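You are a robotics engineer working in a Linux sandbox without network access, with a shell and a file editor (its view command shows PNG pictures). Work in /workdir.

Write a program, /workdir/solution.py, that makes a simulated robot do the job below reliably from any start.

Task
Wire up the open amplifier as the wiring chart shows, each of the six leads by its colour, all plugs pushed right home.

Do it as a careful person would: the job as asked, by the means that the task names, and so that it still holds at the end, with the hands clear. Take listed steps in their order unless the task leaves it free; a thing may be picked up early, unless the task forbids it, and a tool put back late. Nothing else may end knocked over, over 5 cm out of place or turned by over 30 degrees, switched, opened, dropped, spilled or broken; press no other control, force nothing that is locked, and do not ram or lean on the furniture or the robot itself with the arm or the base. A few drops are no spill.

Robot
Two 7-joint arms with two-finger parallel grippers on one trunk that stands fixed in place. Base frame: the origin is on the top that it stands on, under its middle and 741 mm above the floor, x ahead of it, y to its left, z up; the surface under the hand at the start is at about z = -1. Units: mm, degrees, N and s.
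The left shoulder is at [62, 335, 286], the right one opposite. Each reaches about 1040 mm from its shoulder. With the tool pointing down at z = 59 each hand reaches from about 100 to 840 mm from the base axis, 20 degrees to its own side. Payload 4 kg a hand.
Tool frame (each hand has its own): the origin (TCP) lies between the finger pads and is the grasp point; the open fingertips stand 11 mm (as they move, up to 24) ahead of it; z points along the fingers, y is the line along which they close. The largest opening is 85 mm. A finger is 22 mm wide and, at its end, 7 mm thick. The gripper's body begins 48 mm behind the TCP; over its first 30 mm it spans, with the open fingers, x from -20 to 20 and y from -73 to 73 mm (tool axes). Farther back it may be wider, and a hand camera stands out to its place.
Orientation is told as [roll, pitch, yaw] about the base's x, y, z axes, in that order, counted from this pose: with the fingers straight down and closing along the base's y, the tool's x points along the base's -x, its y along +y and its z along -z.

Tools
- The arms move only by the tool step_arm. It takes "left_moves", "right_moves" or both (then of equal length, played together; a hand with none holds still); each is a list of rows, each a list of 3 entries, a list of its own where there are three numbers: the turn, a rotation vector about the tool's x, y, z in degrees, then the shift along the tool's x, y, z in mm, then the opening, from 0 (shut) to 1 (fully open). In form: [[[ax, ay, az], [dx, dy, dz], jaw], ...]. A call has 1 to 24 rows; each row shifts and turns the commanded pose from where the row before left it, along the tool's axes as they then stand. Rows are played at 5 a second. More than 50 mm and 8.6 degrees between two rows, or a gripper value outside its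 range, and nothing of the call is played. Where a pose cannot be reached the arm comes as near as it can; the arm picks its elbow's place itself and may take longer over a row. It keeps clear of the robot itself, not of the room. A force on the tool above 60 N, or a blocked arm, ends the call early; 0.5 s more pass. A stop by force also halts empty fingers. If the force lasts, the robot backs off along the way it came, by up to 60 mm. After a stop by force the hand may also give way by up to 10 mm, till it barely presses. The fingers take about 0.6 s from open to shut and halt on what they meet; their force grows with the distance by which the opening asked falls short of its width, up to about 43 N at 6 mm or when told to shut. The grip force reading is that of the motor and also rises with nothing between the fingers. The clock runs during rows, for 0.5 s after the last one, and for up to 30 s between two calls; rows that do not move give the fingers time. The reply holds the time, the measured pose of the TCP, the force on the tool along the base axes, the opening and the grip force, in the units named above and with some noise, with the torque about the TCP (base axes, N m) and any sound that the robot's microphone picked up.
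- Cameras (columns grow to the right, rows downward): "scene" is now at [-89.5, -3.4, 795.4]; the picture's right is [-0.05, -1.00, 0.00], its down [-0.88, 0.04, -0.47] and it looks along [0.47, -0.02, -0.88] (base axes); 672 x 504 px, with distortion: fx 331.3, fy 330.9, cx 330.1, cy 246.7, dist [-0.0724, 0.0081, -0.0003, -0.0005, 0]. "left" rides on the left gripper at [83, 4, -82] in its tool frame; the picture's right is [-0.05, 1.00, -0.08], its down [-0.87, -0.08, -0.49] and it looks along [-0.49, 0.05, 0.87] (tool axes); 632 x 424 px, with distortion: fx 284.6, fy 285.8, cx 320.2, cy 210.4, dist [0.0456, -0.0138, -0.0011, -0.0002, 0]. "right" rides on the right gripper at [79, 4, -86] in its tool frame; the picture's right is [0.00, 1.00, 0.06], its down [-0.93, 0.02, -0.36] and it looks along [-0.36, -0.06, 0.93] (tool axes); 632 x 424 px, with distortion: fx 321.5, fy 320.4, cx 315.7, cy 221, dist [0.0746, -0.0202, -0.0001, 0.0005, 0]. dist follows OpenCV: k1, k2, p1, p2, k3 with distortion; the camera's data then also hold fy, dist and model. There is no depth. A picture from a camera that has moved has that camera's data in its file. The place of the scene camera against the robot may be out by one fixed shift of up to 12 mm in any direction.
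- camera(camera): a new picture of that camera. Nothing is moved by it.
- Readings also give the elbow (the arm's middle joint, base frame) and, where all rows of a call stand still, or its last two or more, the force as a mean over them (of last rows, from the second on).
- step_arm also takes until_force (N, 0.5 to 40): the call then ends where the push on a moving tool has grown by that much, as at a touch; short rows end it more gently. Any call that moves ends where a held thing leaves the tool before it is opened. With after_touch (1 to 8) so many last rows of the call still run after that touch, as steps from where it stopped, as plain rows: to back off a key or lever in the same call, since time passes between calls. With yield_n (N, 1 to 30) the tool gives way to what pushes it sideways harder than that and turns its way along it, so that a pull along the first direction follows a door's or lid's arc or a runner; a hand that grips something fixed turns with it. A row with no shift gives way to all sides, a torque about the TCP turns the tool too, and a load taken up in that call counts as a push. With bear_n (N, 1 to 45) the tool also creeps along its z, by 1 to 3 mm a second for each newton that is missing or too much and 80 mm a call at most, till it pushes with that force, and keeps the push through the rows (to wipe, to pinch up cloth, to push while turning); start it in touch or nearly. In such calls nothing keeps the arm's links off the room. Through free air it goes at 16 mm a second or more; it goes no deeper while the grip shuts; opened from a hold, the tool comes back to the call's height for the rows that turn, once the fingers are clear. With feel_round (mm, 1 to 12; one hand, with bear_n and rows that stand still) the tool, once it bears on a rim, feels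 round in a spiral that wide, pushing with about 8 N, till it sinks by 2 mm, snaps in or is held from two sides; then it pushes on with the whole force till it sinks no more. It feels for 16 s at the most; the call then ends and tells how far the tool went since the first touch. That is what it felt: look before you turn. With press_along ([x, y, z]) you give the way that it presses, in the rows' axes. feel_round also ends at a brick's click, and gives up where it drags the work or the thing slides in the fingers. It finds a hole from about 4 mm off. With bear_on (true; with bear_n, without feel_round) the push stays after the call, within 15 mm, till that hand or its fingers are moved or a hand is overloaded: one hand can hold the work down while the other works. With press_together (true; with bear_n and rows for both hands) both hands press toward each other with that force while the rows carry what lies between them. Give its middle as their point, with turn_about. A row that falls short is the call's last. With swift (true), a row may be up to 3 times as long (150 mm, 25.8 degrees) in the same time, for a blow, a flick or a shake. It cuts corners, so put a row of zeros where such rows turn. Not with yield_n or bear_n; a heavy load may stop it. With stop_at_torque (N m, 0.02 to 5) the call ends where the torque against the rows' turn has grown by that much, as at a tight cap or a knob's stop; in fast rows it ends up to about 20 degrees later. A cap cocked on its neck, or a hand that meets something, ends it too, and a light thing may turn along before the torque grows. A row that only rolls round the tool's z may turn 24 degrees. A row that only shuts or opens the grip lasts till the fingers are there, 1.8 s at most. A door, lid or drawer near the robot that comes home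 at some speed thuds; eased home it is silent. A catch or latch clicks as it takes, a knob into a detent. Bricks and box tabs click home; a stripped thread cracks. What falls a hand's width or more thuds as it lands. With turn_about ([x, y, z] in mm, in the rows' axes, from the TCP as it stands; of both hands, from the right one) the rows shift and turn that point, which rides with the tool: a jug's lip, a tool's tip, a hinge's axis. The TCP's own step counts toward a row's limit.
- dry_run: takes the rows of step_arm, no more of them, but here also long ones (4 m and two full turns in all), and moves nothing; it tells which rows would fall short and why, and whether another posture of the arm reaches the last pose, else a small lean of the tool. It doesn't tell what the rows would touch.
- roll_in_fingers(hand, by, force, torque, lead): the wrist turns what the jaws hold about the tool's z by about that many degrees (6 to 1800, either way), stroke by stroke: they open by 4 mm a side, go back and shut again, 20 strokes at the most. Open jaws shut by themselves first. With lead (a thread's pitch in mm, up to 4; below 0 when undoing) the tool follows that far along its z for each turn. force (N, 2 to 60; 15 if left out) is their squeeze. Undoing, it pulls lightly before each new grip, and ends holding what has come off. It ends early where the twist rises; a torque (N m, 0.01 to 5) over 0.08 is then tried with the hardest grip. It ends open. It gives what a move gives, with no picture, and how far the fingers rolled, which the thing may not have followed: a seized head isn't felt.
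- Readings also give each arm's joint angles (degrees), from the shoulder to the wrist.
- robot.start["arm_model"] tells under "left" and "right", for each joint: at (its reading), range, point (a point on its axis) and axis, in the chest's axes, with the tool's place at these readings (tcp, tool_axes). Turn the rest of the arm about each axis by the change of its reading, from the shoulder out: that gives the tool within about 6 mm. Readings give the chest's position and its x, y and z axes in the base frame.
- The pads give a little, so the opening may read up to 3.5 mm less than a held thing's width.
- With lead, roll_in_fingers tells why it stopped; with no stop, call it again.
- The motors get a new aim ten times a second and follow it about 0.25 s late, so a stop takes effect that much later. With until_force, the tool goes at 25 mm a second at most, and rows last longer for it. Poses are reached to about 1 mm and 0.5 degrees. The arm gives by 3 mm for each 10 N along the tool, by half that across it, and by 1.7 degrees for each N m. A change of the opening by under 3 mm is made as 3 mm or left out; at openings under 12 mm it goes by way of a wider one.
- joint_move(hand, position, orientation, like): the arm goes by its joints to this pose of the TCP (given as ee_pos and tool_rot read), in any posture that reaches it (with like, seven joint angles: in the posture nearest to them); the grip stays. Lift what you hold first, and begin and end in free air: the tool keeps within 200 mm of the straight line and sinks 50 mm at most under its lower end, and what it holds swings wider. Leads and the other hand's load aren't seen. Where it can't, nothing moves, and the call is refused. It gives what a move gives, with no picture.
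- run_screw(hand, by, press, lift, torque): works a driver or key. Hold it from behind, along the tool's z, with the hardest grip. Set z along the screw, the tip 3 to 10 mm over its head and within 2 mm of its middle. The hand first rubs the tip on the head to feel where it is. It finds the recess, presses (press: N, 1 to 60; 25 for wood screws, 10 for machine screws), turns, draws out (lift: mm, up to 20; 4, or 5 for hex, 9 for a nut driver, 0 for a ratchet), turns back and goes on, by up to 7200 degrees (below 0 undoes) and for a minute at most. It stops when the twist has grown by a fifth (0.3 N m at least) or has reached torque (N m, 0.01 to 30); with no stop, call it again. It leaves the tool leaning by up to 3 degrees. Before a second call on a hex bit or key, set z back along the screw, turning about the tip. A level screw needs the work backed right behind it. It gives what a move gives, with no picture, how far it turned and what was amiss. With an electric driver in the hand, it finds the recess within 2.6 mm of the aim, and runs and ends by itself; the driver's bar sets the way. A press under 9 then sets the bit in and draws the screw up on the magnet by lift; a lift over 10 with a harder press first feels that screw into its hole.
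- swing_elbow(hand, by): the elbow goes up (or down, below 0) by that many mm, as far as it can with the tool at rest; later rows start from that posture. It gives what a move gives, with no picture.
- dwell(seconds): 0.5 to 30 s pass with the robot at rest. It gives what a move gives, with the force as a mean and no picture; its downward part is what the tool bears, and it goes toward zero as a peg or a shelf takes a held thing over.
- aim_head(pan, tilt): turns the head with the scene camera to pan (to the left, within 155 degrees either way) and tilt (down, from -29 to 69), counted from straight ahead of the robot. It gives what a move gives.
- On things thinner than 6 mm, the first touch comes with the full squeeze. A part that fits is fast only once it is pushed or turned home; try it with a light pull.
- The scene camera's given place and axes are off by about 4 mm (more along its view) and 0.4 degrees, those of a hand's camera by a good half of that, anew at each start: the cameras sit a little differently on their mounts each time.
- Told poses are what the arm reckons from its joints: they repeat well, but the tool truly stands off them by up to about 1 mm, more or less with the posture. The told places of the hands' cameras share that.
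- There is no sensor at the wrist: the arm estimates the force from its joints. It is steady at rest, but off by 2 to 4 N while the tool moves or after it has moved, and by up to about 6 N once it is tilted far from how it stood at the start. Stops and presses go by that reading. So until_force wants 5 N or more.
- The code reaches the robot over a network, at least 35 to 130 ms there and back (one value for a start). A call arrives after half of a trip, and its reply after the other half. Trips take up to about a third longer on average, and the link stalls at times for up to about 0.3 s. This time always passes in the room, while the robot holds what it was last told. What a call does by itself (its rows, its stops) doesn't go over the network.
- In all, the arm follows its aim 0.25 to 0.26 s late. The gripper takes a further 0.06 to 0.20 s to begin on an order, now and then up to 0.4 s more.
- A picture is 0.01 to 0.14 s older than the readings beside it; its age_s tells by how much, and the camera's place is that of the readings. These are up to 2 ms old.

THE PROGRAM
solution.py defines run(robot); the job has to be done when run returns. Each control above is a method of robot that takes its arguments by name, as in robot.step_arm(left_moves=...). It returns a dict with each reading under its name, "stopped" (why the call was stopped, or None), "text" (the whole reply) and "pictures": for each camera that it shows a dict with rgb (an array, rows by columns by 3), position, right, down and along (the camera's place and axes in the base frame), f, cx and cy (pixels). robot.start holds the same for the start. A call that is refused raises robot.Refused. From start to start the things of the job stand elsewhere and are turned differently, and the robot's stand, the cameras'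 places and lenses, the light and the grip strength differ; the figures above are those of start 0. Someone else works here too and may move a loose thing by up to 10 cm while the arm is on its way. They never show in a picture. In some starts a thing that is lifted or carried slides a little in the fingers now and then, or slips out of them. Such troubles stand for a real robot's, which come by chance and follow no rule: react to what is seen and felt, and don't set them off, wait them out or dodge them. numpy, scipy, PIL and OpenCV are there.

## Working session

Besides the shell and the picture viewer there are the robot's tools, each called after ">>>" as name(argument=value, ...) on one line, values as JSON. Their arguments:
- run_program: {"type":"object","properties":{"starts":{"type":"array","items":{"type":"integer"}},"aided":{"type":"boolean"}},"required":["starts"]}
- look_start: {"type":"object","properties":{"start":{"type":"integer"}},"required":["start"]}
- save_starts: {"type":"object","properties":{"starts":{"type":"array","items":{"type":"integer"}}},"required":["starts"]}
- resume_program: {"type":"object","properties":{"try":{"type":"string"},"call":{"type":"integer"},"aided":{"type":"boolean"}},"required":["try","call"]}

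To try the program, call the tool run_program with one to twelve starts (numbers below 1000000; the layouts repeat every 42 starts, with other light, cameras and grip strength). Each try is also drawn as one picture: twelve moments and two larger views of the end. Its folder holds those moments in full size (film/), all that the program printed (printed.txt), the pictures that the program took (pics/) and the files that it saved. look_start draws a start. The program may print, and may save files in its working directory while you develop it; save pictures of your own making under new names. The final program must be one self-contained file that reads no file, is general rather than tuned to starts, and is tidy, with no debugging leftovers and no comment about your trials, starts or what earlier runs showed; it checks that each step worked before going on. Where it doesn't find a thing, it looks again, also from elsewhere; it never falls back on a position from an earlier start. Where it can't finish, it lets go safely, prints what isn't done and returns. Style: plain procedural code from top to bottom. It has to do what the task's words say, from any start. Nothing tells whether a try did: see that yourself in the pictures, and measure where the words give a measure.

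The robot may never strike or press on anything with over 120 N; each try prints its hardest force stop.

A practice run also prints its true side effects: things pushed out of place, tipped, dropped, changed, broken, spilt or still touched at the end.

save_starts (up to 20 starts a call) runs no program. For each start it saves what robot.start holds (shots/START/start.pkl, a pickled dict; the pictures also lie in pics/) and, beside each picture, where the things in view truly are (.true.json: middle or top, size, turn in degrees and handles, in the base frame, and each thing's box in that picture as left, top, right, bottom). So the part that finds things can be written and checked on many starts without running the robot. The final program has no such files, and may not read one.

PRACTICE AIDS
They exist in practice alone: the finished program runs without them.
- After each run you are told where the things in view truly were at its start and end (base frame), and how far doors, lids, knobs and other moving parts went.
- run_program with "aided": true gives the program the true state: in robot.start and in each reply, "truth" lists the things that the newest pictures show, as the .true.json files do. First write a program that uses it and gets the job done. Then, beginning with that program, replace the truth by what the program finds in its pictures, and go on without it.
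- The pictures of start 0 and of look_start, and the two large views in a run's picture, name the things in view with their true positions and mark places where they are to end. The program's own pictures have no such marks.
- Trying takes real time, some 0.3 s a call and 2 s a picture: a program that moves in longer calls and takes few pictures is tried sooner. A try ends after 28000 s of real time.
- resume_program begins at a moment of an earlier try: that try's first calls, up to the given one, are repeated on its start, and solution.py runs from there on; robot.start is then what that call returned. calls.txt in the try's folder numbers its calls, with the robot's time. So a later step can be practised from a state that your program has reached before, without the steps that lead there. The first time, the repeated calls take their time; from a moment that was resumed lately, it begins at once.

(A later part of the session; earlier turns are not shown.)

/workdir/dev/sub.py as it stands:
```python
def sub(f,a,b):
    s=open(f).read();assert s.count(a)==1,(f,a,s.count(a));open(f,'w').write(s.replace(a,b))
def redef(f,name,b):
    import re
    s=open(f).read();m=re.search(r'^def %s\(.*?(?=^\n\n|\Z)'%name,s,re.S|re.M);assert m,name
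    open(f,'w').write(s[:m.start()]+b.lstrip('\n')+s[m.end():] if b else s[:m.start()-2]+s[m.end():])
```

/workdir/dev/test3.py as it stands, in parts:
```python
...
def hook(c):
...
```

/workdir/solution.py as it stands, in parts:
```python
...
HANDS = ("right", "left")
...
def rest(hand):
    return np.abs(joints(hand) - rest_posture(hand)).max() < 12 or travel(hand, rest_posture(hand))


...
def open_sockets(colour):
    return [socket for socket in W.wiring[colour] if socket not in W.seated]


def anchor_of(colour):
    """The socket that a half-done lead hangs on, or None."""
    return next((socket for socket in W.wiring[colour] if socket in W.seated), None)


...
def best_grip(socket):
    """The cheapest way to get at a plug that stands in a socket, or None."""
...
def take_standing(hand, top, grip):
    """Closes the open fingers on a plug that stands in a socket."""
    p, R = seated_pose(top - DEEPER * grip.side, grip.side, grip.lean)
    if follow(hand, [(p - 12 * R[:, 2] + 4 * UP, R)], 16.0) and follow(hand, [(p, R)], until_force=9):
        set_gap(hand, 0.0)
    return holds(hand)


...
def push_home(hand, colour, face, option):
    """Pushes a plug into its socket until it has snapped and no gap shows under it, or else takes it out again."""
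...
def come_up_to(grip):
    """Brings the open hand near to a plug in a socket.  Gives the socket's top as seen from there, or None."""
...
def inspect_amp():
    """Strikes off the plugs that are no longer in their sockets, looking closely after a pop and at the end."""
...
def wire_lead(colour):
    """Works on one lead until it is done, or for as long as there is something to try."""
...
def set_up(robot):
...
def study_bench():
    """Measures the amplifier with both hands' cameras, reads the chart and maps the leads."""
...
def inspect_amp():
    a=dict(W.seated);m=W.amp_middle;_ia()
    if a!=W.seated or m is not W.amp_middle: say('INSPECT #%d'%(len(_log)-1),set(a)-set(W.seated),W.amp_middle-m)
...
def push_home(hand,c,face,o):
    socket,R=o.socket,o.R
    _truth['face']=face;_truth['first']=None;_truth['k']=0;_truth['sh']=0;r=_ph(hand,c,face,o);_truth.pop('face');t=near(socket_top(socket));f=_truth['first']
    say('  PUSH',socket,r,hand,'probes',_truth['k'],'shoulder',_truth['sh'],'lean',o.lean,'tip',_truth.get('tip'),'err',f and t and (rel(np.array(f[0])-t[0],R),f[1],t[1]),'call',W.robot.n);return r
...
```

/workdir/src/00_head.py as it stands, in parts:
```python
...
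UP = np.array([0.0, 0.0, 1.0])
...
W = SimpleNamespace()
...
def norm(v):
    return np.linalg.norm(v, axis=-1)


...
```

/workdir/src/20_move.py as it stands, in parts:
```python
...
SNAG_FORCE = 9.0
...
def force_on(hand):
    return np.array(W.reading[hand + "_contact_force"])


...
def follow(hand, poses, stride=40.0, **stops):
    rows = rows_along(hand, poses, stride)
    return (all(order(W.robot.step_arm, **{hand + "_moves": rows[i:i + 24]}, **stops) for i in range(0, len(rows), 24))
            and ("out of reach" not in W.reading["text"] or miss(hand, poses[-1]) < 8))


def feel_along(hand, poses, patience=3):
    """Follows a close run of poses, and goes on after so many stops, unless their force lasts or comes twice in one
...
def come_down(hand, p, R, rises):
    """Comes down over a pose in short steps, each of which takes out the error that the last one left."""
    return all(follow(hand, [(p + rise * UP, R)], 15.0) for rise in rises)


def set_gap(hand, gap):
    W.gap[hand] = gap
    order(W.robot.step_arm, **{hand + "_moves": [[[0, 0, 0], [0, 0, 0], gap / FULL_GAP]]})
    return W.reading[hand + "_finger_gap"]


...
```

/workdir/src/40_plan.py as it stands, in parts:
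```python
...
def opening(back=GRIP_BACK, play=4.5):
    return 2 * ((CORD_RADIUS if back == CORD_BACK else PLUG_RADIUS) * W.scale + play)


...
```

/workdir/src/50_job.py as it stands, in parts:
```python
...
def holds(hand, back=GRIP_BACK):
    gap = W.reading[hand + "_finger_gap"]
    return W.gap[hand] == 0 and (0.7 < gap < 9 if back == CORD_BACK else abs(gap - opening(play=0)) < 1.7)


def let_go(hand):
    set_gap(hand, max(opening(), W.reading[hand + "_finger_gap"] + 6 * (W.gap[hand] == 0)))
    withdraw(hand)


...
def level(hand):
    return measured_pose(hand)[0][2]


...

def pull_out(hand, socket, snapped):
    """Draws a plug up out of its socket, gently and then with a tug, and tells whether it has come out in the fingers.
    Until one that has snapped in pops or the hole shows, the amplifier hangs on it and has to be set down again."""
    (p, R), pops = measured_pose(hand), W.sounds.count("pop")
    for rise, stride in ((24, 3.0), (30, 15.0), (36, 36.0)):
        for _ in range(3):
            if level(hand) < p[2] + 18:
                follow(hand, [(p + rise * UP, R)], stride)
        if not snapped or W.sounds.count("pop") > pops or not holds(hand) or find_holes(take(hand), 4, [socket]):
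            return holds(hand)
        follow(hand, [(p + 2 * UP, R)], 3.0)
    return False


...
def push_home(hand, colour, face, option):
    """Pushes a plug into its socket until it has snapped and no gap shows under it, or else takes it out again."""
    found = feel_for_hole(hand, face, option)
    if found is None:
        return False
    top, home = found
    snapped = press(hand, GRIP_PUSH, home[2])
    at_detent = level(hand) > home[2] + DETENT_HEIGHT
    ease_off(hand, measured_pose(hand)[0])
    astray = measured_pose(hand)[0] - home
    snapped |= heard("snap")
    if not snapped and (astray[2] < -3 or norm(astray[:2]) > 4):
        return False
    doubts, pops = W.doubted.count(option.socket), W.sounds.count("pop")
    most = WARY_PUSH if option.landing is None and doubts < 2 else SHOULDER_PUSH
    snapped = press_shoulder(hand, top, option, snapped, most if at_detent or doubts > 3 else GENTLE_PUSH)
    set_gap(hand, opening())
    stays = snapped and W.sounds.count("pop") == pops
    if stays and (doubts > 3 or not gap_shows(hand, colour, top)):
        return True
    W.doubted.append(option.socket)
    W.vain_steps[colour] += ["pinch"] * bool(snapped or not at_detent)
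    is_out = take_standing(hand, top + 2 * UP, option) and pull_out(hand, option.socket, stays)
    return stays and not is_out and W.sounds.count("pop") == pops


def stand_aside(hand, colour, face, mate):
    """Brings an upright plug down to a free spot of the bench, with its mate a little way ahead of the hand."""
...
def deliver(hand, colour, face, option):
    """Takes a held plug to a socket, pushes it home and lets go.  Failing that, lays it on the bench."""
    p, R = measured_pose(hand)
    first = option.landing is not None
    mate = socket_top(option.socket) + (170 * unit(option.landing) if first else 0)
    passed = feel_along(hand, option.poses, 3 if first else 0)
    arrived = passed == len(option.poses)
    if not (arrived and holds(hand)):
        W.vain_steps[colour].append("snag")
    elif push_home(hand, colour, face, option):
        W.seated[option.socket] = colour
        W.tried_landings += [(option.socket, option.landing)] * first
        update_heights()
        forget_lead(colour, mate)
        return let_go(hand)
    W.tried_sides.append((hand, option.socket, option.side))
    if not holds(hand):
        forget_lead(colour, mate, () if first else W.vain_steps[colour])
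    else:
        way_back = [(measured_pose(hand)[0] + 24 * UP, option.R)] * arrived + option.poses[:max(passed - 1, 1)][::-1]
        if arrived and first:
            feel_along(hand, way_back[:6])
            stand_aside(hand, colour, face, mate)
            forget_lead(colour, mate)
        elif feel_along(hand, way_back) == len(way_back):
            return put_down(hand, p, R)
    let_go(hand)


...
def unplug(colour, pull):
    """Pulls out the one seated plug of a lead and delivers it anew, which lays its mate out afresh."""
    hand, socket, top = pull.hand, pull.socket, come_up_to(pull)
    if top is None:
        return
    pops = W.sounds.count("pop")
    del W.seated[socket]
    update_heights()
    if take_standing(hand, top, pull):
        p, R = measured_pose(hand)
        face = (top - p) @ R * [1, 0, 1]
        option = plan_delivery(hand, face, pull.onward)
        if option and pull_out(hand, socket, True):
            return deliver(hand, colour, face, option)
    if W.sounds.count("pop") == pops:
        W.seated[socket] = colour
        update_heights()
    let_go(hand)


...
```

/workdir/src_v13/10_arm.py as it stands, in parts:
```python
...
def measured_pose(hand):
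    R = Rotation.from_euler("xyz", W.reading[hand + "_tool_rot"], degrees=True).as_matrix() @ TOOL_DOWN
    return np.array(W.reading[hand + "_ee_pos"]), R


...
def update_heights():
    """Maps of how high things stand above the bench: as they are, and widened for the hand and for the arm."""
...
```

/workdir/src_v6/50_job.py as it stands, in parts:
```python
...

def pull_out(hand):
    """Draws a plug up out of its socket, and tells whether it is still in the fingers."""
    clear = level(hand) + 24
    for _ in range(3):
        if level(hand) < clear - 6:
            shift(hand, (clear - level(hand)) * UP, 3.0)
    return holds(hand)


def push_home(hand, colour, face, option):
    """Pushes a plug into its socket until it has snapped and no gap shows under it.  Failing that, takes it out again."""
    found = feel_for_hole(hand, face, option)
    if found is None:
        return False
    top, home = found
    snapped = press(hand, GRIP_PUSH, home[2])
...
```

```bash
cd /workdir && cat src/40_plan.py; cat dev/test3.py; cat dev/mk.sh dev/sub.py
```

```text
# ---------------------------------------------------------------- choosing grips and places

LEANS = np.array([35.0, 40.0, 45.0, 50.0, 55.0, 65.0, 75.0])
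SIDES = np.radians(np.arange(0, 360, 10))
WAYS = np.radians(np.arange(0, 360, 12))
# A plug that is taken this far askew turns straight between the pads.
SKEWS = (0.0, 0.22, -0.22, 0.44, -0.44)
LANDING_DISTANCES = (180.0, 210.0, 240.0)
# The first plug of a lead comes in this high over the sockets: low enough to leave the other one trailing far out.
TOW_HEIGHT = 42.0
# Nearer to the robot than this, the mast and the arms' bases leave a hand little room.
ROOMY_FROM = 160.0
# How far behind its face a plug is held: to be plugged in, and to be moved by its body, its nose or its cord.
GRIP_BACK, BODY_BACK, NOSE_BACK, CORD_BACK = 19.3, 12.5, 1.0, 39.0
AROUND_PLUG = grid(range(-44, 32, 4), range(-24, 25, 4)).reshape(-1, 2)


def opening(back=GRIP_BACK, play=4.5):
    return 2 * ((CORD_RADIUS if back == CORD_BACK else PLUG_RADIUS) * W.scale + play)


def grip_point(plug, back):
    """Where a plug is pinched.  Its cord sags below its axis."""
    return plug.face - back * W.scale * plug.axis - 2.5 * UP * (back == CORD_BACK)


def on_bench(xy):
    return at_height(xy, resting_height(0.0))


def open_sockets(colour):
    return [socket for socket in W.wiring[colour] if socket not in W.seated]


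def anchor_of(colour):
    """The socket that a half-done lead hangs on, or None."""
    return next((socket for socket in W.wiring[colour] if socket in W.seated), None)


def loose_plugs(colour):
    anchor = anchor_of(colour)
    plugs = [plug for plug in W.plugs if plug.colour == colour
             and (anchor is None or norm(plug.face - socket_top(anchor)) < CORD_LENGTH + 60)]
    return sorted(plugs, key=lambda plug: -plug.score)[:len(open_sockets(colour))]


def mate_within(plug, distance):
    """Whether the lead's other plug lies that close by, as it does where the cord is twisted."""
    return any(near is not plug and norm(middle_of(near) - middle_of(plug)) < distance
               for near in loose_plugs(plug.colour))


def crowding(hand, plug, p, R, gap):
    """The cost of the other plugs and cords that lie where the fingers come down."""
    tips = np.vstack([hand_points(hand, gap)[0], box_points((-11, 11), (-gap / 2, gap / 2), (14, FINGERTIP), 3)])
    tips = p[:, None] + tips @ np.swapaxes(R, 1, 2)
    low = tips[..., 2] < W.bench + 13
    ground = W.ground[cells(tips)]
    cost = 20 * (low & (ground > 0) & (ground != ground_code(plug.colour))).sum(1) / np.maximum(low.sum(1), 1)
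    for near in (near for colour in TINTS for near in loose_plugs(colour) if near is not plug):
        ends = near.face - np.array([[3], [PLUG_BODY - 1]]) * W.scale * near.axis
        room = segment_distance(at_height(tips, np.maximum(tips[..., 2] - 2, ends[:, 2].mean())), *ends).min(1)
        cost += np.where(room > 4.5, np.maximum(8.5 - room, 0), np.inf)
    return cost


def rate_picks(hand, plug, back, leans, flips, skew=0.0):
    """For ways to take hold of a plug: their postures, costs and the openings to come down with."""
    point = grip_point(plug, back)
    p, R = pick_pose(point, turn(UP, skew) @ plug.axis, leans, flips)
    gaps = np.array([opening(), opening(back, 2.5)]) + 16 * abs(skew)
    q, cost = rate_poses(hand, p, R, gaps[0])
    cost += 12 * max(1.68 - plug.score, 0) + 12 * abs(skew)
    crowded = np.array([crowding(hand, plug, p, R, gaps[0]), crowding(hand, plug, p, R, gaps[1]) + 1])
    tried = sum(3.0 * (np.abs(leans - lean) < 8) + 2 for who, where, lean in W.tried_grips
                if who == hand and norm(where - point) < 6)
    return q, cost + crowded.min(0) + tried, gaps[crowded.argmin(0)]


def seated_pose(top, side, lean):
    return grip_pose(top + GRIP_BACK * W.scale * UP, -UP, side, lean)


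def rate_insertions(hand, socket, short=4.0):
    """Postures and costs, by lean and side, of holding a plug in a socket, or no more than so far short of home."""
    leans, sides = grid(LEANS, SIDES).reshape(-1, 2).T
    q, cost = rate_poses(hand, *seated_pose(socket_top(socket), heading(sides), leans), opening(), short)
    cost += np.maximum(leans - 55, 0) / 6 + np.maximum(45 - leans, 0) / 12
    for away in socket_top(list(W.seated)) - socket_top(socket):
        hides_the_hole = (norm(away) < 70) & (norm(away - norm(away) * heading(sides)) < 13)
        cost += 3 * hides_the_hole
    cost += sum(2.0 * (heading(sides) @ side > 0.9) for who, where, side in W.tried_sides
                if (who, where) == (hand, socket))
    return q.reshape(len(LEANS), -1, 7), cost.reshape(len(LEANS), -1)


def rate_lies(middles, axes, onward):
    """The cost of taking a plug from each of some places on the bench, given what follows for each hand and lean."""
    points = middles - (GRIP_BACK - BODY_BACK) * W.scale * axes
    least = np.full(len(points), np.inf)
    for hand in HANDS:
        for k in np.argsort(onward[hand]):
            todo = np.flatnonzero(least > onward[hand][k] + 0.3)
            if len(todo):
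                cost = rate_poses(hand, *pick_pose(points[todo], axes[todo], LEANS[k]), opening())[1]
                least[todo] = np.minimum(least[todo], cost + onward[hand][k])
    return least


def ground_cost(colour, points):
    """How badly patches of points (the last axis but one) are taken up by other things."""
    ground = W.ground[cells(points)]
    blocked = ((W.heights[1][cells(points)] > 0) | (ground == FOREIGN)) & (off_case(points) > 14)
    return (15 * blocked + 30 * ((ground > 0) & (ground != ground_code(colour))) + (ground == UNSEEN)).mean(-1)


def rate_landings(colour, first, second):
    """The best places, counted from the first socket, to set down the lead's other plug, and their costs.
    From there its cord draws it in, and may hold it aslant where it climbs over the case's wall."""
    top = socket_top(first)
    ways, spans, twists, aslant = grid(WAYS, (140, 160, 180), (-0.4, 0.4), (0, 1)).reshape(-1, 4).T
    middles = top + W.scale * spans[:, None] * heading(ways + twists / 2)
    tilt = aslant * np.clip((105 - off_case(middles)) / 130, 0, 0.5)
    middles[:, 2] = resting_height(tilt)
    axes = np.cos(tilt)[:, None] * heading(ways + twists) - np.sin(tilt)[:, None] * UP
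    W.seated[first] = colour
    update_heights()
    lies = rate_lies(middles, axes, {hand: rate_insertions(hand, second)[1].min(1) for hand in HANDS})
    del W.seated[first]
    update_heights()

    def strip(start, end, half_width):
        return plug_points(top, heading(WAYS), grid(np.arange(start, end, 3),
                                                    np.arange(-half_width, half_width + 1, 3)).reshape(-1, 2))

    cost = ((np.minimum(lies, 12) + np.maximum(75 - off_case(middles), 0) / 12).reshape(len(WAYS), -1).mean(1)
            + 5 * np.isinf(lies).reshape(len(WAYS), -1).all(1)
            + ground_cost(colour, strip(110, 220, 36)) + 8 * (W.loops[cells(strip(10, 130, 9))] > 148 * W.scale).mean(1)
            + 10 * (W.heights[0][cells(strip(10, 200, 6))] > 68 * W.scale).any(1)
            + sum(5.0 * (heading(WAYS) @ unit(way) > 0.9) for where, way in W.tried_landings if where == first))
    cost = np.concatenate([cost + ground_cost(colour, strip(170, far + 35, 45)) * (far - 135) / 140 + (240 - far) / 50
                           for far in LANDING_DISTANCES])
    best = np.argsort(cost)[:24]
    return W.scale * np.vstack([far * heading(WAYS) for far in LANDING_DISTANCES])[best], cost[best]


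def rate_tows(hand, p, R, landings):
    """The cost of the hand's way in from each landing to each pose at a socket, and by how much it has to swerve:
    how far it is turned about the upright at the landing, to turn back as it comes in."""
    least, swerves = np.full((len(p), len(landings)), np.inf), np.zeros((len(p), len(landings)))
    for swerve in (0.0, 0.8, -0.8):
        cost = np.where(least > 4, 2.5 * abs(swerve), np.inf)
        for share, rise in ((0.85, TOW_HEIGHT), (1.0, 240), (0.55, TOW_HEIGHT), (0.25, TOW_HEIGHT)):
            i, j = np.nonzero(cost < least)
            on_way, turned = p[i] + share * landings[j] + rise * UP, turn(UP, share * swerve) @ R[i]
            tips, body, _ = hand_clearance(hand, on_way, turned, opening(play=0))
            cost[i, j] += (0.3 * postures(hand, on_way, turned)[1] + 0.4 * np.sqrt(depth_in_loops(hand, on_way, turned))
                           + np.where(np.minimum(tips, body) > 5, 0, np.inf))
        swerves[cost < least] = swerve
        least = np.minimum(least, cost)
    return least, swerves


def deliveries(colour):
    """For each hand and lean, the ways to put a plug of this lead into a socket."""
    sockets, anchor = open_sockets(colour), anchor_of(colour)
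    found = {hand: [[] for _ in LEANS] for hand in HANDS}
    for socket in sockets:
        landings, landing_cost = rate_landings(colour, socket, sum(sockets) - socket) if anchor is None else ([None], 0)
        for hand in HANDS:
            q, cost = rate_insertions(hand, socket)
            k, j = np.nonzero(np.isfinite(cost))
            sides = heading(SIDES[j])
            p, R = seated_pose(socket_top(socket), sides, LEANS[k])
            if anchor is None:
                extra, swerves = rate_tows(hand, p, R, landings)
                extra += landing_cost + 2.5 * np.maximum(sides @ unit(landings).T + 0.3, 0)
            else:
                extra = 8 * np.maximum(sides @ unit(socket_top(anchor) - socket_top(socket)) + 0.05, 0)[:, None]
                swerves = np.zeros_like(extra)
            for i in np.flatnonzero(np.isfinite(extra.min(1))):
                best = extra[i].argmin()
                found[hand][k[i]].append(SimpleNamespace(cost=cost[k[i], j[i]] + extra[i, best], socket=socket,
                                                         side=sides[i], lean=LEANS[k[i]], q=q[k[i], j[i]], R=R[i],
                                                         landing=landings[best], swerve=swerves[i, best]))
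    return found


def coiling(plug, option):
    """The cost of the twist that a half-done lead gets as its loose plug goes to a socket.
    Near a whole turn, the cord coils round under the plug."""
    anchor = socket_top(anchor_of(plug.colour))
    twist = (2 * yaw_between(middle_of(plug) - anchor, socket_top(option.socket) - anchor)
             - yaw_between(middle_of(plug) - anchor, plug.axis) / 2 - yaw_between(plug.axis, option.side))
    return 4 * max(1.5 - abs(abs(twist) - 2 * np.pi), 0)


def ranked(options, q, plug=None):
    """The cost of the best delivery from a posture, and those that come close to it, the cheapest first.
    A plug whose lead is already plugged in should be turned little."""
    costs = [option.cost + np.abs(option.q - q).max() / 160 if option.landing is not None
             else option.cost + np.abs(option.q - q).max() / 80 + coiling(plug, option) for option in options]
    return min(costs), [options[i] for i in np.argsort(costs) if costs[i] < min(costs) + 4]


def cheapest(plans):
    return min((plan for plan in plans if plan and np.isfinite(plan.cost)), key=lambda plan: plan.cost, default=None)


def best_pick(colour, options):
    """The cheapest grip with which a plug of this lead goes straight into a socket, or None."""
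    picks = []
    for plug, hand, skew in product(loose_plugs(colour), HANDS, SKEWS):
        q, cost, gap = rate_picks(hand, plug, GRIP_BACK, LEANS, 1.0, skew)
        for k in np.flatnonzero(np.isfinite(cost)):
            if options[hand][k]:
                least, onward = ranked(options[hand][k], q[k], plug)
                picks.append(SimpleNamespace(kind="pick", cost=cost[k] + least, hand=hand, plug=plug, back=GRIP_BACK,
                                             lean=LEANS[k], flip=1.0, skew=skew, gap=gap[k], onward=onward))
    return cheapest(picks)


def best_grip(socket):
    """The cheapest way to get at a plug that stands in a socket, or None."""
    grips = []
    for hand in HANDS:
        cost = rate_insertions(hand, socket)[1]
        k, j = np.unravel_index(cost.argmin(), cost.shape)
        side = heading(SIDES[j])
        grips.append(SimpleNamespace(cost=cost[k, j], hand=hand, socket=socket, side=side, lean=LEANS[k],
                                     R=seated_pose(socket_top(socket), side, LEANS[k])[1]))
    return cheapest(grips)


def best_pull(colour, surcharge):
    """The cheapest grip with which the one seated plug of a lead is pulled out and delivered anew, or None."""
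    socket, pulls = anchor_of(colour), []
    del W.seated[socket]
    update_heights()
    options = deliveries(colour)
    for hand in HANDS:
        q, cost = rate_insertions(hand, socket, 0.0)
        for k, j in enumerate(cost.argmin(1)):
            if np.isfinite(cost[k, j]) and options[hand][k]:
                least, onward = ranked(options[hand][k], q[k, j])
                pulls.append(SimpleNamespace(kind="pull", cost=surcharge + cost[k, j] + least, hand=hand,
                                             socket=socket, side=heading(SIDES[j]), lean=LEANS[k], onward=onward))
    W.seated[socket] = colour
    update_heights()
    return cheapest(pulls)


def rate_new_lies(plug, options):
    """Places and axes near a plug to which it may be moved, with the cost of going on from there."""
    anchor = anchor_of(plug.colour)
    yaws = np.radians(np.arange(0, 360, 20))
    xy = grid(np.arange(-275, 276, 25), np.arange(-275, 276, 25)).reshape(-1, 2)
    xy = plug.face[:2] + xy[norm(xy) <= 275]
    lane = np.linspace(middle_of(plug)[:2], xy, 40, axis=1)
    xy = xy[(W.heights[0][cells(lane[:, 6:])] < 30).all(1) & (W.ground[cells(xy)] >= BARE) & (off_case(xy) > 35)]
    middles, axes = on_bench(np.repeat(xy, len(yaws), 0)), heading(np.tile(yaws, len(xy)))
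    cost = norm(middles - plug.face) / 250 + np.maximum(ROOMY_FROM - middles[:, 0], 0) / 25
    cost += ground_cost(plug.colour, plug_points(middles, axes, AROUND_PLUG))
    for near in (near for near in loose_plugs(plug.colour) if near is not plug):
        span = middles - middle_of(near)
        cost += np.maximum(150 - norm(span), 0) / 20 + 0.5 * (1 - (unit(span) * axes).sum(1))
    if anchor is not None:
        span = (middles - 20 * axes - socket_top(anchor)) * [1, 1, 0]
        bend = 1 - (unit(span) * axes).sum(1)
        cost += np.where(27 + np.hypot(norm(span), 80) + 25 * bend < CORD_LENGTH * W.scale, bend, np.inf)
    onward = {hand: np.array([min((option.cost for option in by_lean), default=np.inf) for by_lean in options[hand]])
              for hand in HANDS}
    ok = cost < 8
    lies = np.full(len(middles), np.inf)
    lies[ok] = rate_lies(middles[ok], axes[ok], onward)
    capped = np.minimum(lies, lies.min(initial=99) + 8).reshape(-1, len(yaws))
    return middles, axes, cost + 0.5 * lies + 0.25 * (np.roll(capped, 1, 1) + np.roll(capped, -1, 1)).ravel()


def best_move(colour, options, surcharge):
    """The cheapest way to lay a plug of this lead where it can be taken for its socket, or None."""
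    moves = []
    leans, flips = grid((-20, 0, 25, 45), (1, -1)).reshape(-1, 2).T
    leans = leans * flips
    for plug in loose_plugs(colour):
        middles, axes, onward = rate_new_lies(plug, options)
        best = [i for i in np.argsort(onward)[:150] if np.isfinite(onward[i])]
        grips = {BODY_BACK: 0.0, NOSE_BACK: 1.5, CORD_BACK: 8.0 if mate_within(plug, 30) else 3.0}
        for hand, back in ((hand, back) for hand in HANDS for back in grips if best):
            q, cost, gap = rate_picks(hand, plug, back, leans, flips)
            points = middles[best] - (back - BODY_BACK) * W.scale * axes[best]
            for k in np.flatnonzero(np.isfinite(cost)):
                p, R = pick_pose(points, axes[best], leans[k], flips[k])
                end_q, total = rate_poses(hand, p, R, opening())
                total += cost[k] + onward[best] + np.abs(end_q - q[k]).max(1) / 90 + grips[back]
                targets = [(p[i], R[i], end_q[i]) for i in np.argsort(total)[:5] if np.isfinite(total[i])]
                if targets:
                    moves.append(SimpleNamespace(kind="move", cost=surcharge + total.min(), hand=hand, plug=plug,
                                                 back=back, lean=leans[k], flip=flips[k], skew=0.0, gap=gap[k],
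                                                 onward=targets))
    return cheapest(moves)


def cord_stretches(colour):
    """Middles and directions of the places where a lead's cord has been seen to run alone and fairly straight."""
    pieces, _ = ndimage.label((W.ground == ground_code(colour)) & (W.heights[1] == 0), np.ones((3, 3)))
    cord = MAP_XY[(np.bincount(pieces.ravel()) > 60)[pieces] & (pieces > 0)]
    stretches = []
    for point in cord:
        near = cord[norm(cord - point) < 14]
        spread, ways = np.linalg.eigh(np.cov(near.T))
        if spread[0] < 4 and spread[1] > 45 and all(norm(point - done[0]) > 10 for done in stretches):
            stretches.append((near.mean(0), ways[:, 1]))
    middles, ways = np.reshape(stretches, (-1, 2, 2)).transpose(1, 0, 2)
    return at_height(middles, W.bench + CORD_RADIUS), at_height(ways, 0.0)


def best_drag(colour, surcharge):
    """The cheapest way to take a loose lead and draw it out into the open, or None.
    It is taken by its cord, or askew by a plug, which then turns between the pads."""
    drags = []
    leans, flips = grid((-45, -25, 0, 25, 45), (1, -1)).reshape(-1, 2).T
    ways, spans = grid(WAYS, (130, 180, 230, 280)).reshape(-1, 2).T
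    pulls = spans[:, None] * heading(ways)
    holds_at = [(SimpleNamespace(colour=colour), *stretch, opening()) for stretch in zip(*cord_stretches(colour))]
    holds_at += [(plug, middle_of(plug), axis, opening(play=14)) for plug in loose_plugs(colour)
                 for axis in turn(UP, (-0.9, -0.45, 0.45, 0.9)) @ unit(plug.axis * [1, 1, 0])]
    for part, point, axis, gap in holds_at:
        ends = point + pulls
        trail = plug_points(ends, heading(ways), grid(range(-130, 20, 5), range(-25, 26, 5)).reshape(-1, 2))
        lane = plug_points(np.linspace(point, ends, 50, axis=1)[:, 5:], heading(ways)[:, None],
                           grid([0], (-12, 0, 12))[0])
        room = (spans / 150 + ground_cost(colour, trail) + ground_cost(colour, lane).mean(1)
                + np.maximum(ROOMY_FROM + 20 - trail[..., 0], 0).mean(1) / 12
                + np.maximum(70 - off_case(trail), 0).mean(1) / 6
                + np.where((W.heights[0][cells(lane)] > 0).any((1, 2)) | (W.ground[cells(ends)] < BARE), np.inf, 0))
        for plug, radius in ((plug, radius) for plug in loose_plugs(colour) for radius in (20, 40)):
            room += ground_cost(colour, (middle_of(plug) + pulls)[:, None] + radius * heading(WAYS))
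        best = np.argsort(room)[:12]
        extra = (min([norm(middle_of(plug) - point) for plug in loose_plugs(colour)] + [100]) / 50
                 + sum(3.0 for _, where, _ in W.tried_grips if norm(where - point) < 12))
        for hand in HANDS:
            p, R = pick_pose(point, axis, leans, flips)
            q, cost = rate_poses(hand, p, R, gap)
            cost += crowding(hand, part, p, R, gap) + np.abs(leans) / 20 + extra
            for k in (k for k in np.argsort(cost)[:2] if np.isfinite(cost[k])):
                turned = np.tile(R[k], (len(best), 1, 1))
                end_q, total = rate_poses(hand, p[k] + pulls[best] + 10 * UP, turned, opening())
                total += cost[k] + room[best] + np.where(np.abs(end_q - q[k]).max(1) < 110, 0, np.inf)
                path = np.linspace(0, pulls[best[total.argmin()]], 9) + 14 * UP
                drags.append(SimpleNamespace(kind="drag", cost=surcharge + total.min(), hand=hand, point=point, p=p[k],
                                             R=R[k], gap=gap, path=path))
    return cheapest(drags)


def best_turn_over(colour, cord):
    """The cheapest way to take a finished lead's loop by a stretch of its cord that is over a socket, and to swing it
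    over its two plugs to their other side; or None."""
    point = at_height(cord.mean(0), max(cord[:, 2].mean() - 5, socket_top(0)[2] + GRIP_DEPTH - 0.3))
    axis = at_height(np.linalg.eigh(np.cov(cord[:, :2].T))[1][:, 1], 0.0)
    a, b = from_amp(SOCKETS[list(W.wiring[colour])], SOCKET_HEIGHT + PLUG_BODY + PLUG_SLEEVE)
    hinge = a + np.clip((point - a) @ unit(b - a), 0, norm(b - a)) * unit(b - a)
    near, far = unit((point - hinge) * [1, 1, 0]), unit(np.cross(UP, b - a))
    far *= -1 if far @ near > 0 else 1
    ways = unit(np.vstack([np.linspace(near + 0.3 * UP, UP, 4), np.linspace(UP, far + 0.2 * UP, 5)[1:]]))
    arc = hinge + max(norm(point - hinge), 45) * ways * [1, 1, 0.8]
    leans, flips = grid((-35, -20, 0, 20, 35), (1, -1)).reshape(-1, 2).T
    p, R = pick_pose(point, axis, leans, flips)
    gap, drags = opening(CORD_BACK, 6), []
    for hand in HANDS:
        q, cost = rate_poses(hand, p, R, gap, 1.0)
        for step in arc[::4] - point:
            on_way, effort = postures(hand, p + step, R)
            cost += np.where(np.abs(on_way - q).max(1) < 60, effort / 3, np.inf)
        cost += np.abs(leans) / 15
        k = cost.argmin()
        drags.append(SimpleNamespace(cost=cost[k], hand=hand, point=point, p=p[k], R=R[k], gap=gap, path=arc - point))
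    return cheapest(drags)


def least_cost(options):
    return min((option.cost for hand in HANDS for by_lean in options[hand] for option in by_lean), default=40.0)


def best_step(colour):
    """The cheapest thing to do next with a lead, or None; and by how much it is dearer than the delivery alone.
    The longer a lead has been worked on in vain, the sooner it is laid out anew; but no drag takes a twist out."""
    options, vain = deliveries(colour), W.vain_steps[colour]
    least, step = least_cost(options), best_pick(colour, options)
    for_moving, for_laying_out = 6 + vain.count("move") ** 2, 10 - 1.5 * len(vain)
    if anchor_of(colour) is not None:
        for_laying_out -= 8 * vain.count("pinch") + 2 * vain.count("snag")
    elif any(mate_within(plug, 30) for plug in loose_plugs(colour)):
        for_laying_out += 6
    if step is None or step.cost > least + for_moving + 1:
        step = cheapest([step, best_move(colour, options, for_moving)])
    if step is None or step.cost > least + for_laying_out + 4:
        step = cheapest([step, best_drag(colour, least + for_laying_out) if anchor_of(colour) is None
                         else best_pull(colour, for_laying_out + 5)])
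    return step, step.cost - least if step else np.inf


def wiring_order():
    """The order of the leads in which the finished ones stand least in the way, chosen from the last one back."""
    def effort(colour, finished):
        W.seated = {socket: done for done in finished for socket in W.wiring[done]}
        W.ground = np.where(np.isin(ground, [ground_code(done) for done in finished]), BARE, ground)
        update_heights()
        return least_cost(deliveries(colour)) ** 2

    ground, colours = W.ground, []
    if_first = {colour: effort(colour, []) for colour in W.wiring}
    while if_first:
        colours.insert(0, min(if_first, key=lambda colour: effort(colour, set(if_first) - {colour}) - if_first[colour]))
        del if_first[colours[0]]
    W.seated, W.ground = {}, ground
    update_heights()
    return colours


# ---- test: hook a cord under the knobs or a corner
_dl=deliveries
def hook(c):
    global deliveries
    fs=min(W.wiring[c],key=lambda s:(SOCKETS[s][0],-abs(SOCKETS[s][1])));sg=np.sign(SOCKETS[fs][1]);front=heading(W.amp_yaw+np.pi+0.25*sg)
    def deliveries(c):
        r=_dl(c)
        for h in HANDS:
            for k in r[h]: k[:]=[o for o in k if o.socket==fs]
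        return r
    _rl=rate_landings
    globals()['rate_landings']=lambda *a:(np.array([front*W.scale*d for d in (210,180)]+[turn(UP,-sg*0.4)@front*W.scale*200]),np.array([0,1,3.]))
    for _ in range(4):
        if anchor_of(c) is None:
            st=next_step(c)
            if st is None: break
            W.vain_steps[c].append(st.kind)
            if st.kind=='move': move_plug(st)
            elif st.kind=='drag': drag_lead(c,st)
            else: plug_in(st);take_stock(c)
    deliveries=_dl;globals()['rate_landings']=_rl
    if anchor_of(c) is None: return
    next_step(c)
    if not loose_plugs(c): return
    plug=loose_plugs(c)[0];ax=heading(W.amp_yaw+sg*np.pi/2);y=SOCKETS[fs][1]
    pts=on_bench(from_amp(np.array([(-170,y-sg*10),(-146,y+sg*20),(-146,sg*170),(-125,sg*200),(-92,sg*208)]),0));best=None
    for h in HANDS:
        for flip in (1,-1):
            q,cost,gap=rate_picks(h,plug,BODY_BACK,np.array([0.]),np.array([flip]))
            p,R=pick_pose(pts,np.tile(ax,(5,1)),0.,flip);q2,c2=postures(h,p,R)
            tot=cost[0]+c2.sum()+np.abs(q2-q[0]).max()/20
            if np.isfinite(tot) and (best is None or tot<best[0]): best=tot,h,flip,gap[0],p,R
    if not best: return say('  NO HOOK')
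    _,h,flip,gap,p,R=best
    if take_up(SimpleNamespace(hand=h,plug=plug,back=BODY_BACK,lean=0.,flip=flip,skew=0.,gap=gap)) is None: return
    follow(h,[(a+3*UP,b) for a,b in zip(p,R)],15.,until_force=9);put_down(h,at_height(measured_pose(h)[0],p[0,2]),measured_pose(h)[1])
    forget_lead(c,p[-1]);say('  HOOKED',c,now(c))
def _run(robot):
    set_up(robot);study_bench()
    for c in ('blue','white','purple'):
        hook(c);wire_lead(c)
    for h in HANDS: rest(h)
cd /workdir; cat src/*.py dev/dbg.py > solution.py; python -m py_compile solution.py && date
def sub(f,a,b):
    s=open(f).read();assert s.count(a)==1,(f,a,s.count(a));open(f,'w').write(s.replace(a,b))
def redef(f,name,b):
    import re
    s=open(f).read();m=re.search(r'^def %s\(.*?(?=^\n\n|\Z)'%name,s,re.S|re.M);assert m,name
    open(f,'w').write(s[:m.start()]+b.lstrip('\n')+s[m.end():] if b else s[:m.start()-2]+s[m.end():])
```

```bash
cd /workdir && cp -r src src_v14 && cat > /tmp/e.py <<'E'
exec(open('dev/sub.py').read())
f='src/50_job.py'
redef(f,'pull_out','''
def pull_out(hand):
    """Draws a plug up out of its socket, gently and then with a tug, and tells whether it has come out in the fingers.
    A load on the hand means that the amplifier hangs on the plug: it is set down again, and in the end let go of."""
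    p, R = measured_pose(hand)
    for rise, stride in ((24, 3.0), (30, 15.0), (36, 36.0)):
        for _ in range(3):
            if level(hand) < p[2] + 18:
                follow(hand, [(p + rise * UP, R)], stride)
        if norm(force_on(hand)) < SNAG_FORCE:
            return holds(hand)
        come_down(hand, p, R, (8, 3, 0))
    set_gap(hand, opening())
    return False
''')
sub(f,'pull_out(hand, option.socket, stays)','pull_out(hand)')
sub(f,'pull_out(hand, socket, True)','pull_out(hand)')
sub(f,'''        W.seated[socket] = colour
        update_heights()
    let_go(hand)


def press_stray''','''        W.seated[socket] = colour
        W.vain_steps[colour].append("stuck")
        update_heights()
    let_go(hand)


def press_stray''')
sub(f,'''            feel_along(hand, way_back[:6])
            stand_aside(hand, colour, face, mate)
''','''            if feel_along(hand, way_back[:6]) == 6:
                stand_aside(hand, colour, face, mate)
''')
sub('src/40_plan.py','for_laying_out -= 8 * vain.count("pinch") + 2 * vain.count("snag")','for_laying_out += 10 * vain.count("stuck") - 8 * vain.count("pinch") - 2 * vain.count("snag")')
E
python3 /tmp/e.py && grep -h "HOOK" runs/044_*/log.txt | cut -c1-120; for r in 037_start249 040_start333 038_start302 038_start327; do echo $r; grep -h "find .* pull" runs/$r/log.txt | cut -c1-40 | head -30 | tr '\n' ';'; echo; done; tail -qn1 runs/044_*/log.txt | cut -c1-100
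```

```text
  245  276   HOOKED blue [([293.0, -136.0, -2.0], 90), ([329.0, -21.0, 45.0], 0)]
  537  610   HOOKED white [([295.0, 269.0, -2.0], 90), ([329.0, 180.0, 43.0], 0)]
  859 1032   NO HOOK
  217  236   NO HOOK
  472  552   HOOKED white [([281.0, 256.0, -3.0], 90), ([314.0, 155.0, 46.0], 0)]
  781  924   HOOKED purple []
  231  239   NO HOOK
  482  557   HOOKED white [([263.0, 233.0, 6.0], 90), ([296.0, 153.0, 50.0], 1)]
  989 1318   NO HOOK
  234  243   NO HOOK
  781  930   NO HOOK
 1015 1253   NO HOOK
  274  304   HOOKED blue [([288.0, -136.0, 3.0], 100), ([315.0, -24.0, 47.0], 0)]
  799  999   NO HOOK
 2212 2796   NO HOOK
  277  303   HOOKED blue [([272.0, -244.0, 3.0], 90), ([307.0, -113.0, 56.0], 2)]
  584  685   HOOKED white [([264.0, 210.0, 4.0], 93), ([303.0, 111.0, 54.0], 1)]
  884 1055   HOOKED purple []
037_start249
 1088 1585 find white pull #91 [] [([296; 1142 1665 find white pull #99 [] [([292; 1186 1736 find white pull #107 [] [([29;
040_start333
  362  372 find blue pull #28 ['[250.  2;  410  424 find blue pull #35 ['[249.  2;
038_start302
  628 1119 find green pull #45 ['[114. 5;  743 1290 find green pull #52 ['[ 99. 4;  864 1497 find green pull #61 ['[120. 4; 1197 2247 find green pull #77 ['[180. 5; 1519 2766 find green pull #100 ['[269. ; 1771 3215 find yellow pull #116 ['[153.; 2657 4552 find purple pull #175 ['[346.; 3302 5630 find green pull #210 ['[162. ; 3430 5910 find green pull #221 ['[ 91. ; 3688 6419 find green pull #242 ['[166. ; 3901 6825 find green pull #263 ['[178. ; 4039 7059 find green pull #275 ['[181. ; 4136 7199 find green pull #284 ['[179. ; 4386 7765 find red pull #302 [] [([286.; 4521 7966 find red pull #311 ['[144. 44; 4967 8700 find red pull #352 ['[166. 33; 5095 8908 find red pull #361 ['[263. 20; 5326 9284 find green pull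 #377 [] [([24; 5469 9535 find green pull #392 [] [([24;
038_start327
  223  512 find yellow pull #20 ['[180. ;  335  717 find yellow pull #28 ['[186. ;  433  911 find yellow pull #36 ['[241. ;  535 1075 find yellow pull #43 ['[415. ;  637 1222 find yellow pull #50 ['[173. ;  752 1420 find yellow pull #57 ['[389. ;  860 1605 find yellow pull #64 ['[182. ;  964 1797 find yellow pull #71 [] [([20;
  964 1164 END {5: 'blue', 10: 'blue', 0: 'white', 1: 'white', 6: 'purple', 11: 'purple'}
  924 1086 END {5: 'blue', 10: 'blue', 0: 'white', 1: 'white', 6: 'purple', 11: 'purple'}
 1168 1520 END {5: 'blue', 10: 'blue', 0: 'white', 1: 'white', 6: 'purple', 11: 'purple'}
 1198 1447 END {5: 'blue', 10: 'blue', 0: 'white', 1: 'white', 6: 'purple', 11: 'purple'}
 2331 2942 END {5: 'blue', 10: 'blue', 0: 'white', 1: 'white', 6: 'purple', 11: 'purple'}
 1031 1239 END {5: 'blue', 10: 'blue', 0: 'white', 1: 'white', 6: 'purple', 11: 'purple'}
```

```bash
cd /workdir && sed '/^def _run/,$d' dev/test3.py > dev/test4.py && cat >> dev/test4.py <<'E'
_sr=second_route
def second_route(here,option,unhook):
    W.flip=not getattr(W,'flip',False)
    return _sr(here,option,W.flip)
_pd=plan_delivery
def plan_delivery(*a):
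    W.flip=False;return _pd(*a)
_gs=gap_shows
def gap_shows(h,c,t):
    if c=='white' and anchor_of(c) is not None and not getattr(W,'forced',0):
        W.forced=1;return True
    return _gs(h,c,t)
def _run(robot):
    set_up(robot);study_bench()
    hook('white')
    wire_lead('white')
    if not open_sockets('white'):
        g=best_grip(0);top=g and come_up_to(g)
        _truth.update(c='white')
        if top is not None and take_standing(g.hand,top,g):
            p,R=measured_pose(g.hand);face=(top-p)@R*[1,0,1]
            if pull_out(g.hand):
                g.R=R;g.landing=None;push_home(g.hand,'white',face,g)
            let_go(g.hand)
        inspect_amp()
    hook('blue');wire_lead('blue')
    for h in HANDS: rest(h)
E
sh dev/mk.sh && cat dev/test4.py >> solution.py && python -m py_compile solution.py
```

```text
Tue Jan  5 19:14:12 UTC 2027
```

>>> run_program(starts=[417,249,400,421], aided=true)

```text
start 417: the program ran to its end; ended at 1450 s after 823 calls; force stops 0; side effects: none; picture: runs/045_start417/film.png
truly, at the start (base frame, mm): yellow lead middle [157.0, 213.0, -2.0]; yellow plug middle [109.0, 143.0, 2.0], turned -8.0 degrees; yellow plug middle [205.0, 140.0, 2.0], turned -169.0 degrees; red lead middle [196.0, -273.0, -2.0]; red plug middle [146.0, -216.0, 2.0], turned 5.0 degrees; red plug middle [223.0, -189.0, 2.0], turned 6.0 degrees; white lead middle [295.0, 377.0, -2.0]; white plug middle [286.0, 287.0, 2.0], turned 28.0 degrees; white plug middle [350.0, 336.0, 2.0], turned -12.0 degrees; green lead middle [341.0, -217.0, -2.0]; green plug middle [277.0, -188.0, 2.0], turned 30.0 degrees; green plug middle [315.0, -129.0, 2.0], turned 40.0 degrees; blue lead middle [425.0, 317.0, -2.0]; blue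 plug middle [398.0, 237.0, 2.0], turned -165.0 degrees; blue plug middle [501.0, 265.0, 2.0], turned -147.0 degrees; purple lead middle [417.0, -257.0, -2.0]
truly, at the end (base frame, mm): yellow lead middle [164.0, 212.0, -2.0]; yellow plug middle [120.0, 140.0, 2.0], turned -4.0 degrees; yellow plug middle [206.0, 140.0, 2.0], turned -176.0 degrees; red lead middle [196.0, -273.0, -2.0]; red plug middle [146.0, -216.0, 2.0], turned 5.0 degrees; red plug middle [223.0, -189.0, 2.0], turned 6.0 degrees; white lead middle [294.0, 123.0, 76.0]; white plug middle [302.0, 114.0, 45.0], turned -59.0 degrees; white plug middle [298.0, 173.0, 47.0], turned -23.0 degrees; green lead middle [342.0, -218.0, -2.0]; green plug middle [277.0, -188.0, 2.0], turned 32.0 degrees; green plug middle [320.0, -130.0, 2.0], turned 48.0 degrees; blue lead middle [339.0, 10.0, 82.0]; blue plug middle [311.0, -18.0, 47.0], turned 29.0 degrees; blue plug middle [391.0, -9.0, 47.0], turned 2.0 degrees; purple lead middle [417.0, -257.0, -2.0]

start 249: the program ran to its end; ended at 961 s after 474 calls; force stops 0; side effects: none; picture: runs/045_start249/film.png
truly, at the start (base frame, mm): yellow lead middle [157.0, 213.0, -2.0]; yellow plug middle [109.0, 143.0, 2.0], turned -8.0 degrees; yellow plug middle [205.0, 140.0, 2.0], turned -169.0 degrees; red lead middle [196.0, -273.0, -2.0]; red plug middle [146.0, -216.0, 2.0], turned 5.0 degrees; red plug middle [223.0, -189.0, 2.0], turned 6.0 degrees; white lead middle [295.0, 377.0, -2.0]; white plug middle [286.0, 286.0, 2.0], turned 28.0 degrees; white plug middle [350.0, 336.0, 2.0], turned -12.0 degrees; green lead middle [341.0, -217.0, -2.0]; green plug middle [277.0, -188.0, 2.0], turned 30.0 degrees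; green plug middle [315.0, -129.0, 2.0], turned 40.0 degrees; blue lead middle [425.0, 317.0, -2.0]; blue plug middle [398.0, 237.0, 2.0], turned -165.0 degrees; blue plug middle [501.0, 265.0, 2.0], turned -147.0 degrees; purple lead middle [417.0, -257.0, -2.0]
truly, at the end (base frame, mm): yellow lead middle [260.0, 207.0, -2.0]; yellow plug middle [260.0, 307.0, 2.0], turned -20.0 degrees; yellow plug middle [191.0, 118.0, 2.0], turned 124.0 degrees; red lead middle [196.0, -273.0, -2.0]; red plug middle [146.0, -216.0, 2.0], turned 5.0 degrees; red plug middle [223.0, -189.0, 2.0], turned 6.0 degrees; white lead middle [274.0, 150.0, 73.0]; white plug middle [303.0, 112.0, 47.0], turned -118.0 degrees; white plug middle [299.0, 171.0, 49.0], turned -20.0 degrees; green lead middle [342.0, -218.0, -2.0]; green plug middle [277.0, -188.0, 2.0], turned 31.0 degrees; green plug middle [320.0, -130.0, 2.0], turned 47.0 degrees; blue lead middle [381.0, -23.0, 95.0]; blue plug middle [395.0, -11.0, 48.0], turned 55.0 degrees; blue plug middle [314.0, -21.0, 48.0], turned 8.0 degrees; purple lead middle [417.0, -257.0, -2.0]

start 400: the program ran to its end; ended at 901 s after 490 calls; force stops 0; side effects: none; picture: runs/045_start400/film.png
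truly, at the start (base frame, mm): yellow lead middle [224.0, 383.0, -6.0]; yellow plug middle [180.0, 324.0, -2.0], turned 163.0 degrees; yellow plug middle [247.0, 297.0, -2.0], turned 177.0 degrees; red lead middle [238.0, -230.0, -6.0]; red plug middle [250.0, -156.0, -2.0], turned 0.0 degrees; red plug middle [266.0, -160.0, -2.0], turned 141.0 degrees; white lead middle [339.0, 337.0, -6.0]; white plug middle [398.0, 253.0, -2.0], turned 62.0 degrees; white plug middle [391.0, 346.0, -2.0], turned 20.0 degrees; green lead middle [327.0, -280.0, -6.0]; green plug middle [339.0, -193.0, -2.0], turned 153.0 degrees; green plug middle [367.0, -224.0, -2.0], turned 162.0 degrees; blue lead middle [541.0, 402.0, -6.0]; blue plug middle [455.0, 361.0, -2.0], turned -52.0 degrees; blue plug middle [577.0, 319.0, -2.0], turned -179.0 degrees; purple lead middle [468.0, -302.0, -6.0]
truly, at the end (base frame, mm): yellow lead middle [224.0, 383.0, -6.0]; yellow plug middle [180.0, 324.0, -2.0], turned 163.0 degrees; yellow plug middle [247.0, 297.0, -2.0], turned 177.0 degrees; red lead middle [237.0, -236.0, -6.0]; red plug middle [249.0, -164.0, -2.0], turned 122.0 degrees; red plug middle [291.0, -176.0, -2.0], turned 118.0 degrees; white lead middle [327.0, 143.0, 111.0]; white plug middle [328.0, 118.0, 43.0], turned 94.0 degrees; white plug middle [328.0, 180.0, 43.0], turned 40.0 degrees; green lead middle [327.0, -280.0, -6.0]; green plug middle [339.0, -193.0, -2.0], turned 153.0 degrees; green plug middle [367.0, -224.0, -2.0], turned 162.0 degrees; blue lead middle [352.0, -17.0, 90.0]; blue plug middle [414.0, -16.0, 45.0], turned -77.0 degrees; blue plug middle [329.0, -21.0, 45.0], turned -24.0 degrees; purple lead middle [468.0, -302.0, -6.0]

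start 421: the program ran to its end; ended at 888 s after 521 calls; force stops 0; side effects: none; picture: runs/045_start421/film.png
truly, at the start (base frame, mm): yellow lead middle [149.0, 197.0, -1.0]; yellow plug middle [151.0, 111.0, 3.0], turned 69.0 degrees; yellow plug middle [245.0, 175.0, 3.0], turned -120.0 degrees; red lead middle [255.0, -382.0, -1.0]; red plug middle [215.0, -304.0, 3.0], turned 3.0 degrees; red plug middle [278.0, -315.0, 3.0], turned -163.0 degrees; white lead middle [366.0, 278.0, -1.0]; white plug middle [370.0, 200.0, 3.0], turned 27.0 degrees; white plug middle [440.0, 222.0, 3.0], turned -139.0 degrees; green lead middle [383.0, -305.0, -1.0]; green plug middle [312.0, -285.0, 3.0], turned -158.0 degrees; green plug middle [323.0, -240.0, 3.0], turned 60.0 degrees; blue lead middle [543.0, 324.0, -1.0]; blue plug middle [476.0, 262.0, 3.0], turned -36.0 degrees; blue plug middle [581.0, 246.0, 3.0], turned -168.0 degrees; purple lead middle [497.0, -329.0, -1.0]
truly, at the end (base frame, mm): yellow lead middle [149.0, 196.0, -1.0]; yellow plug middle [150.0, 111.0, 3.0], turned -143.0 degrees; yellow plug middle [245.0, 175.0, 3.0], turned -120.0 degrees; red lead middle [255.0, -382.0, -1.0]; red plug middle [215.0, -304.0, 3.0], turned 3.0 degrees; red plug middle [278.0, -315.0, 3.0], turned -163.0 degrees; white lead middle [285.0, 58.0, 113.0]; white plug middle [304.0, 42.0, 54.0], turned -141.0 degrees; white plug middle [303.0, 111.0, 53.0], turned -35.0 degrees; green lead middle [383.0, -305.0, -1.0]; green plug middle [312.0, -285.0, 3.0], turned -158.0 degrees; green plug middle [323.0, -240.0, 3.0], turned 60.0 degrees; blue lead middle [342.0, -87.0, 113.0]; blue plug middle [402.0, -106.0, 56.0],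 turned 5.0 degrees; blue plug middle [308.0, -113.0, 56.0], turned 1.0 degrees; purple lead middle [497.0, -329.0, -1.0]
```

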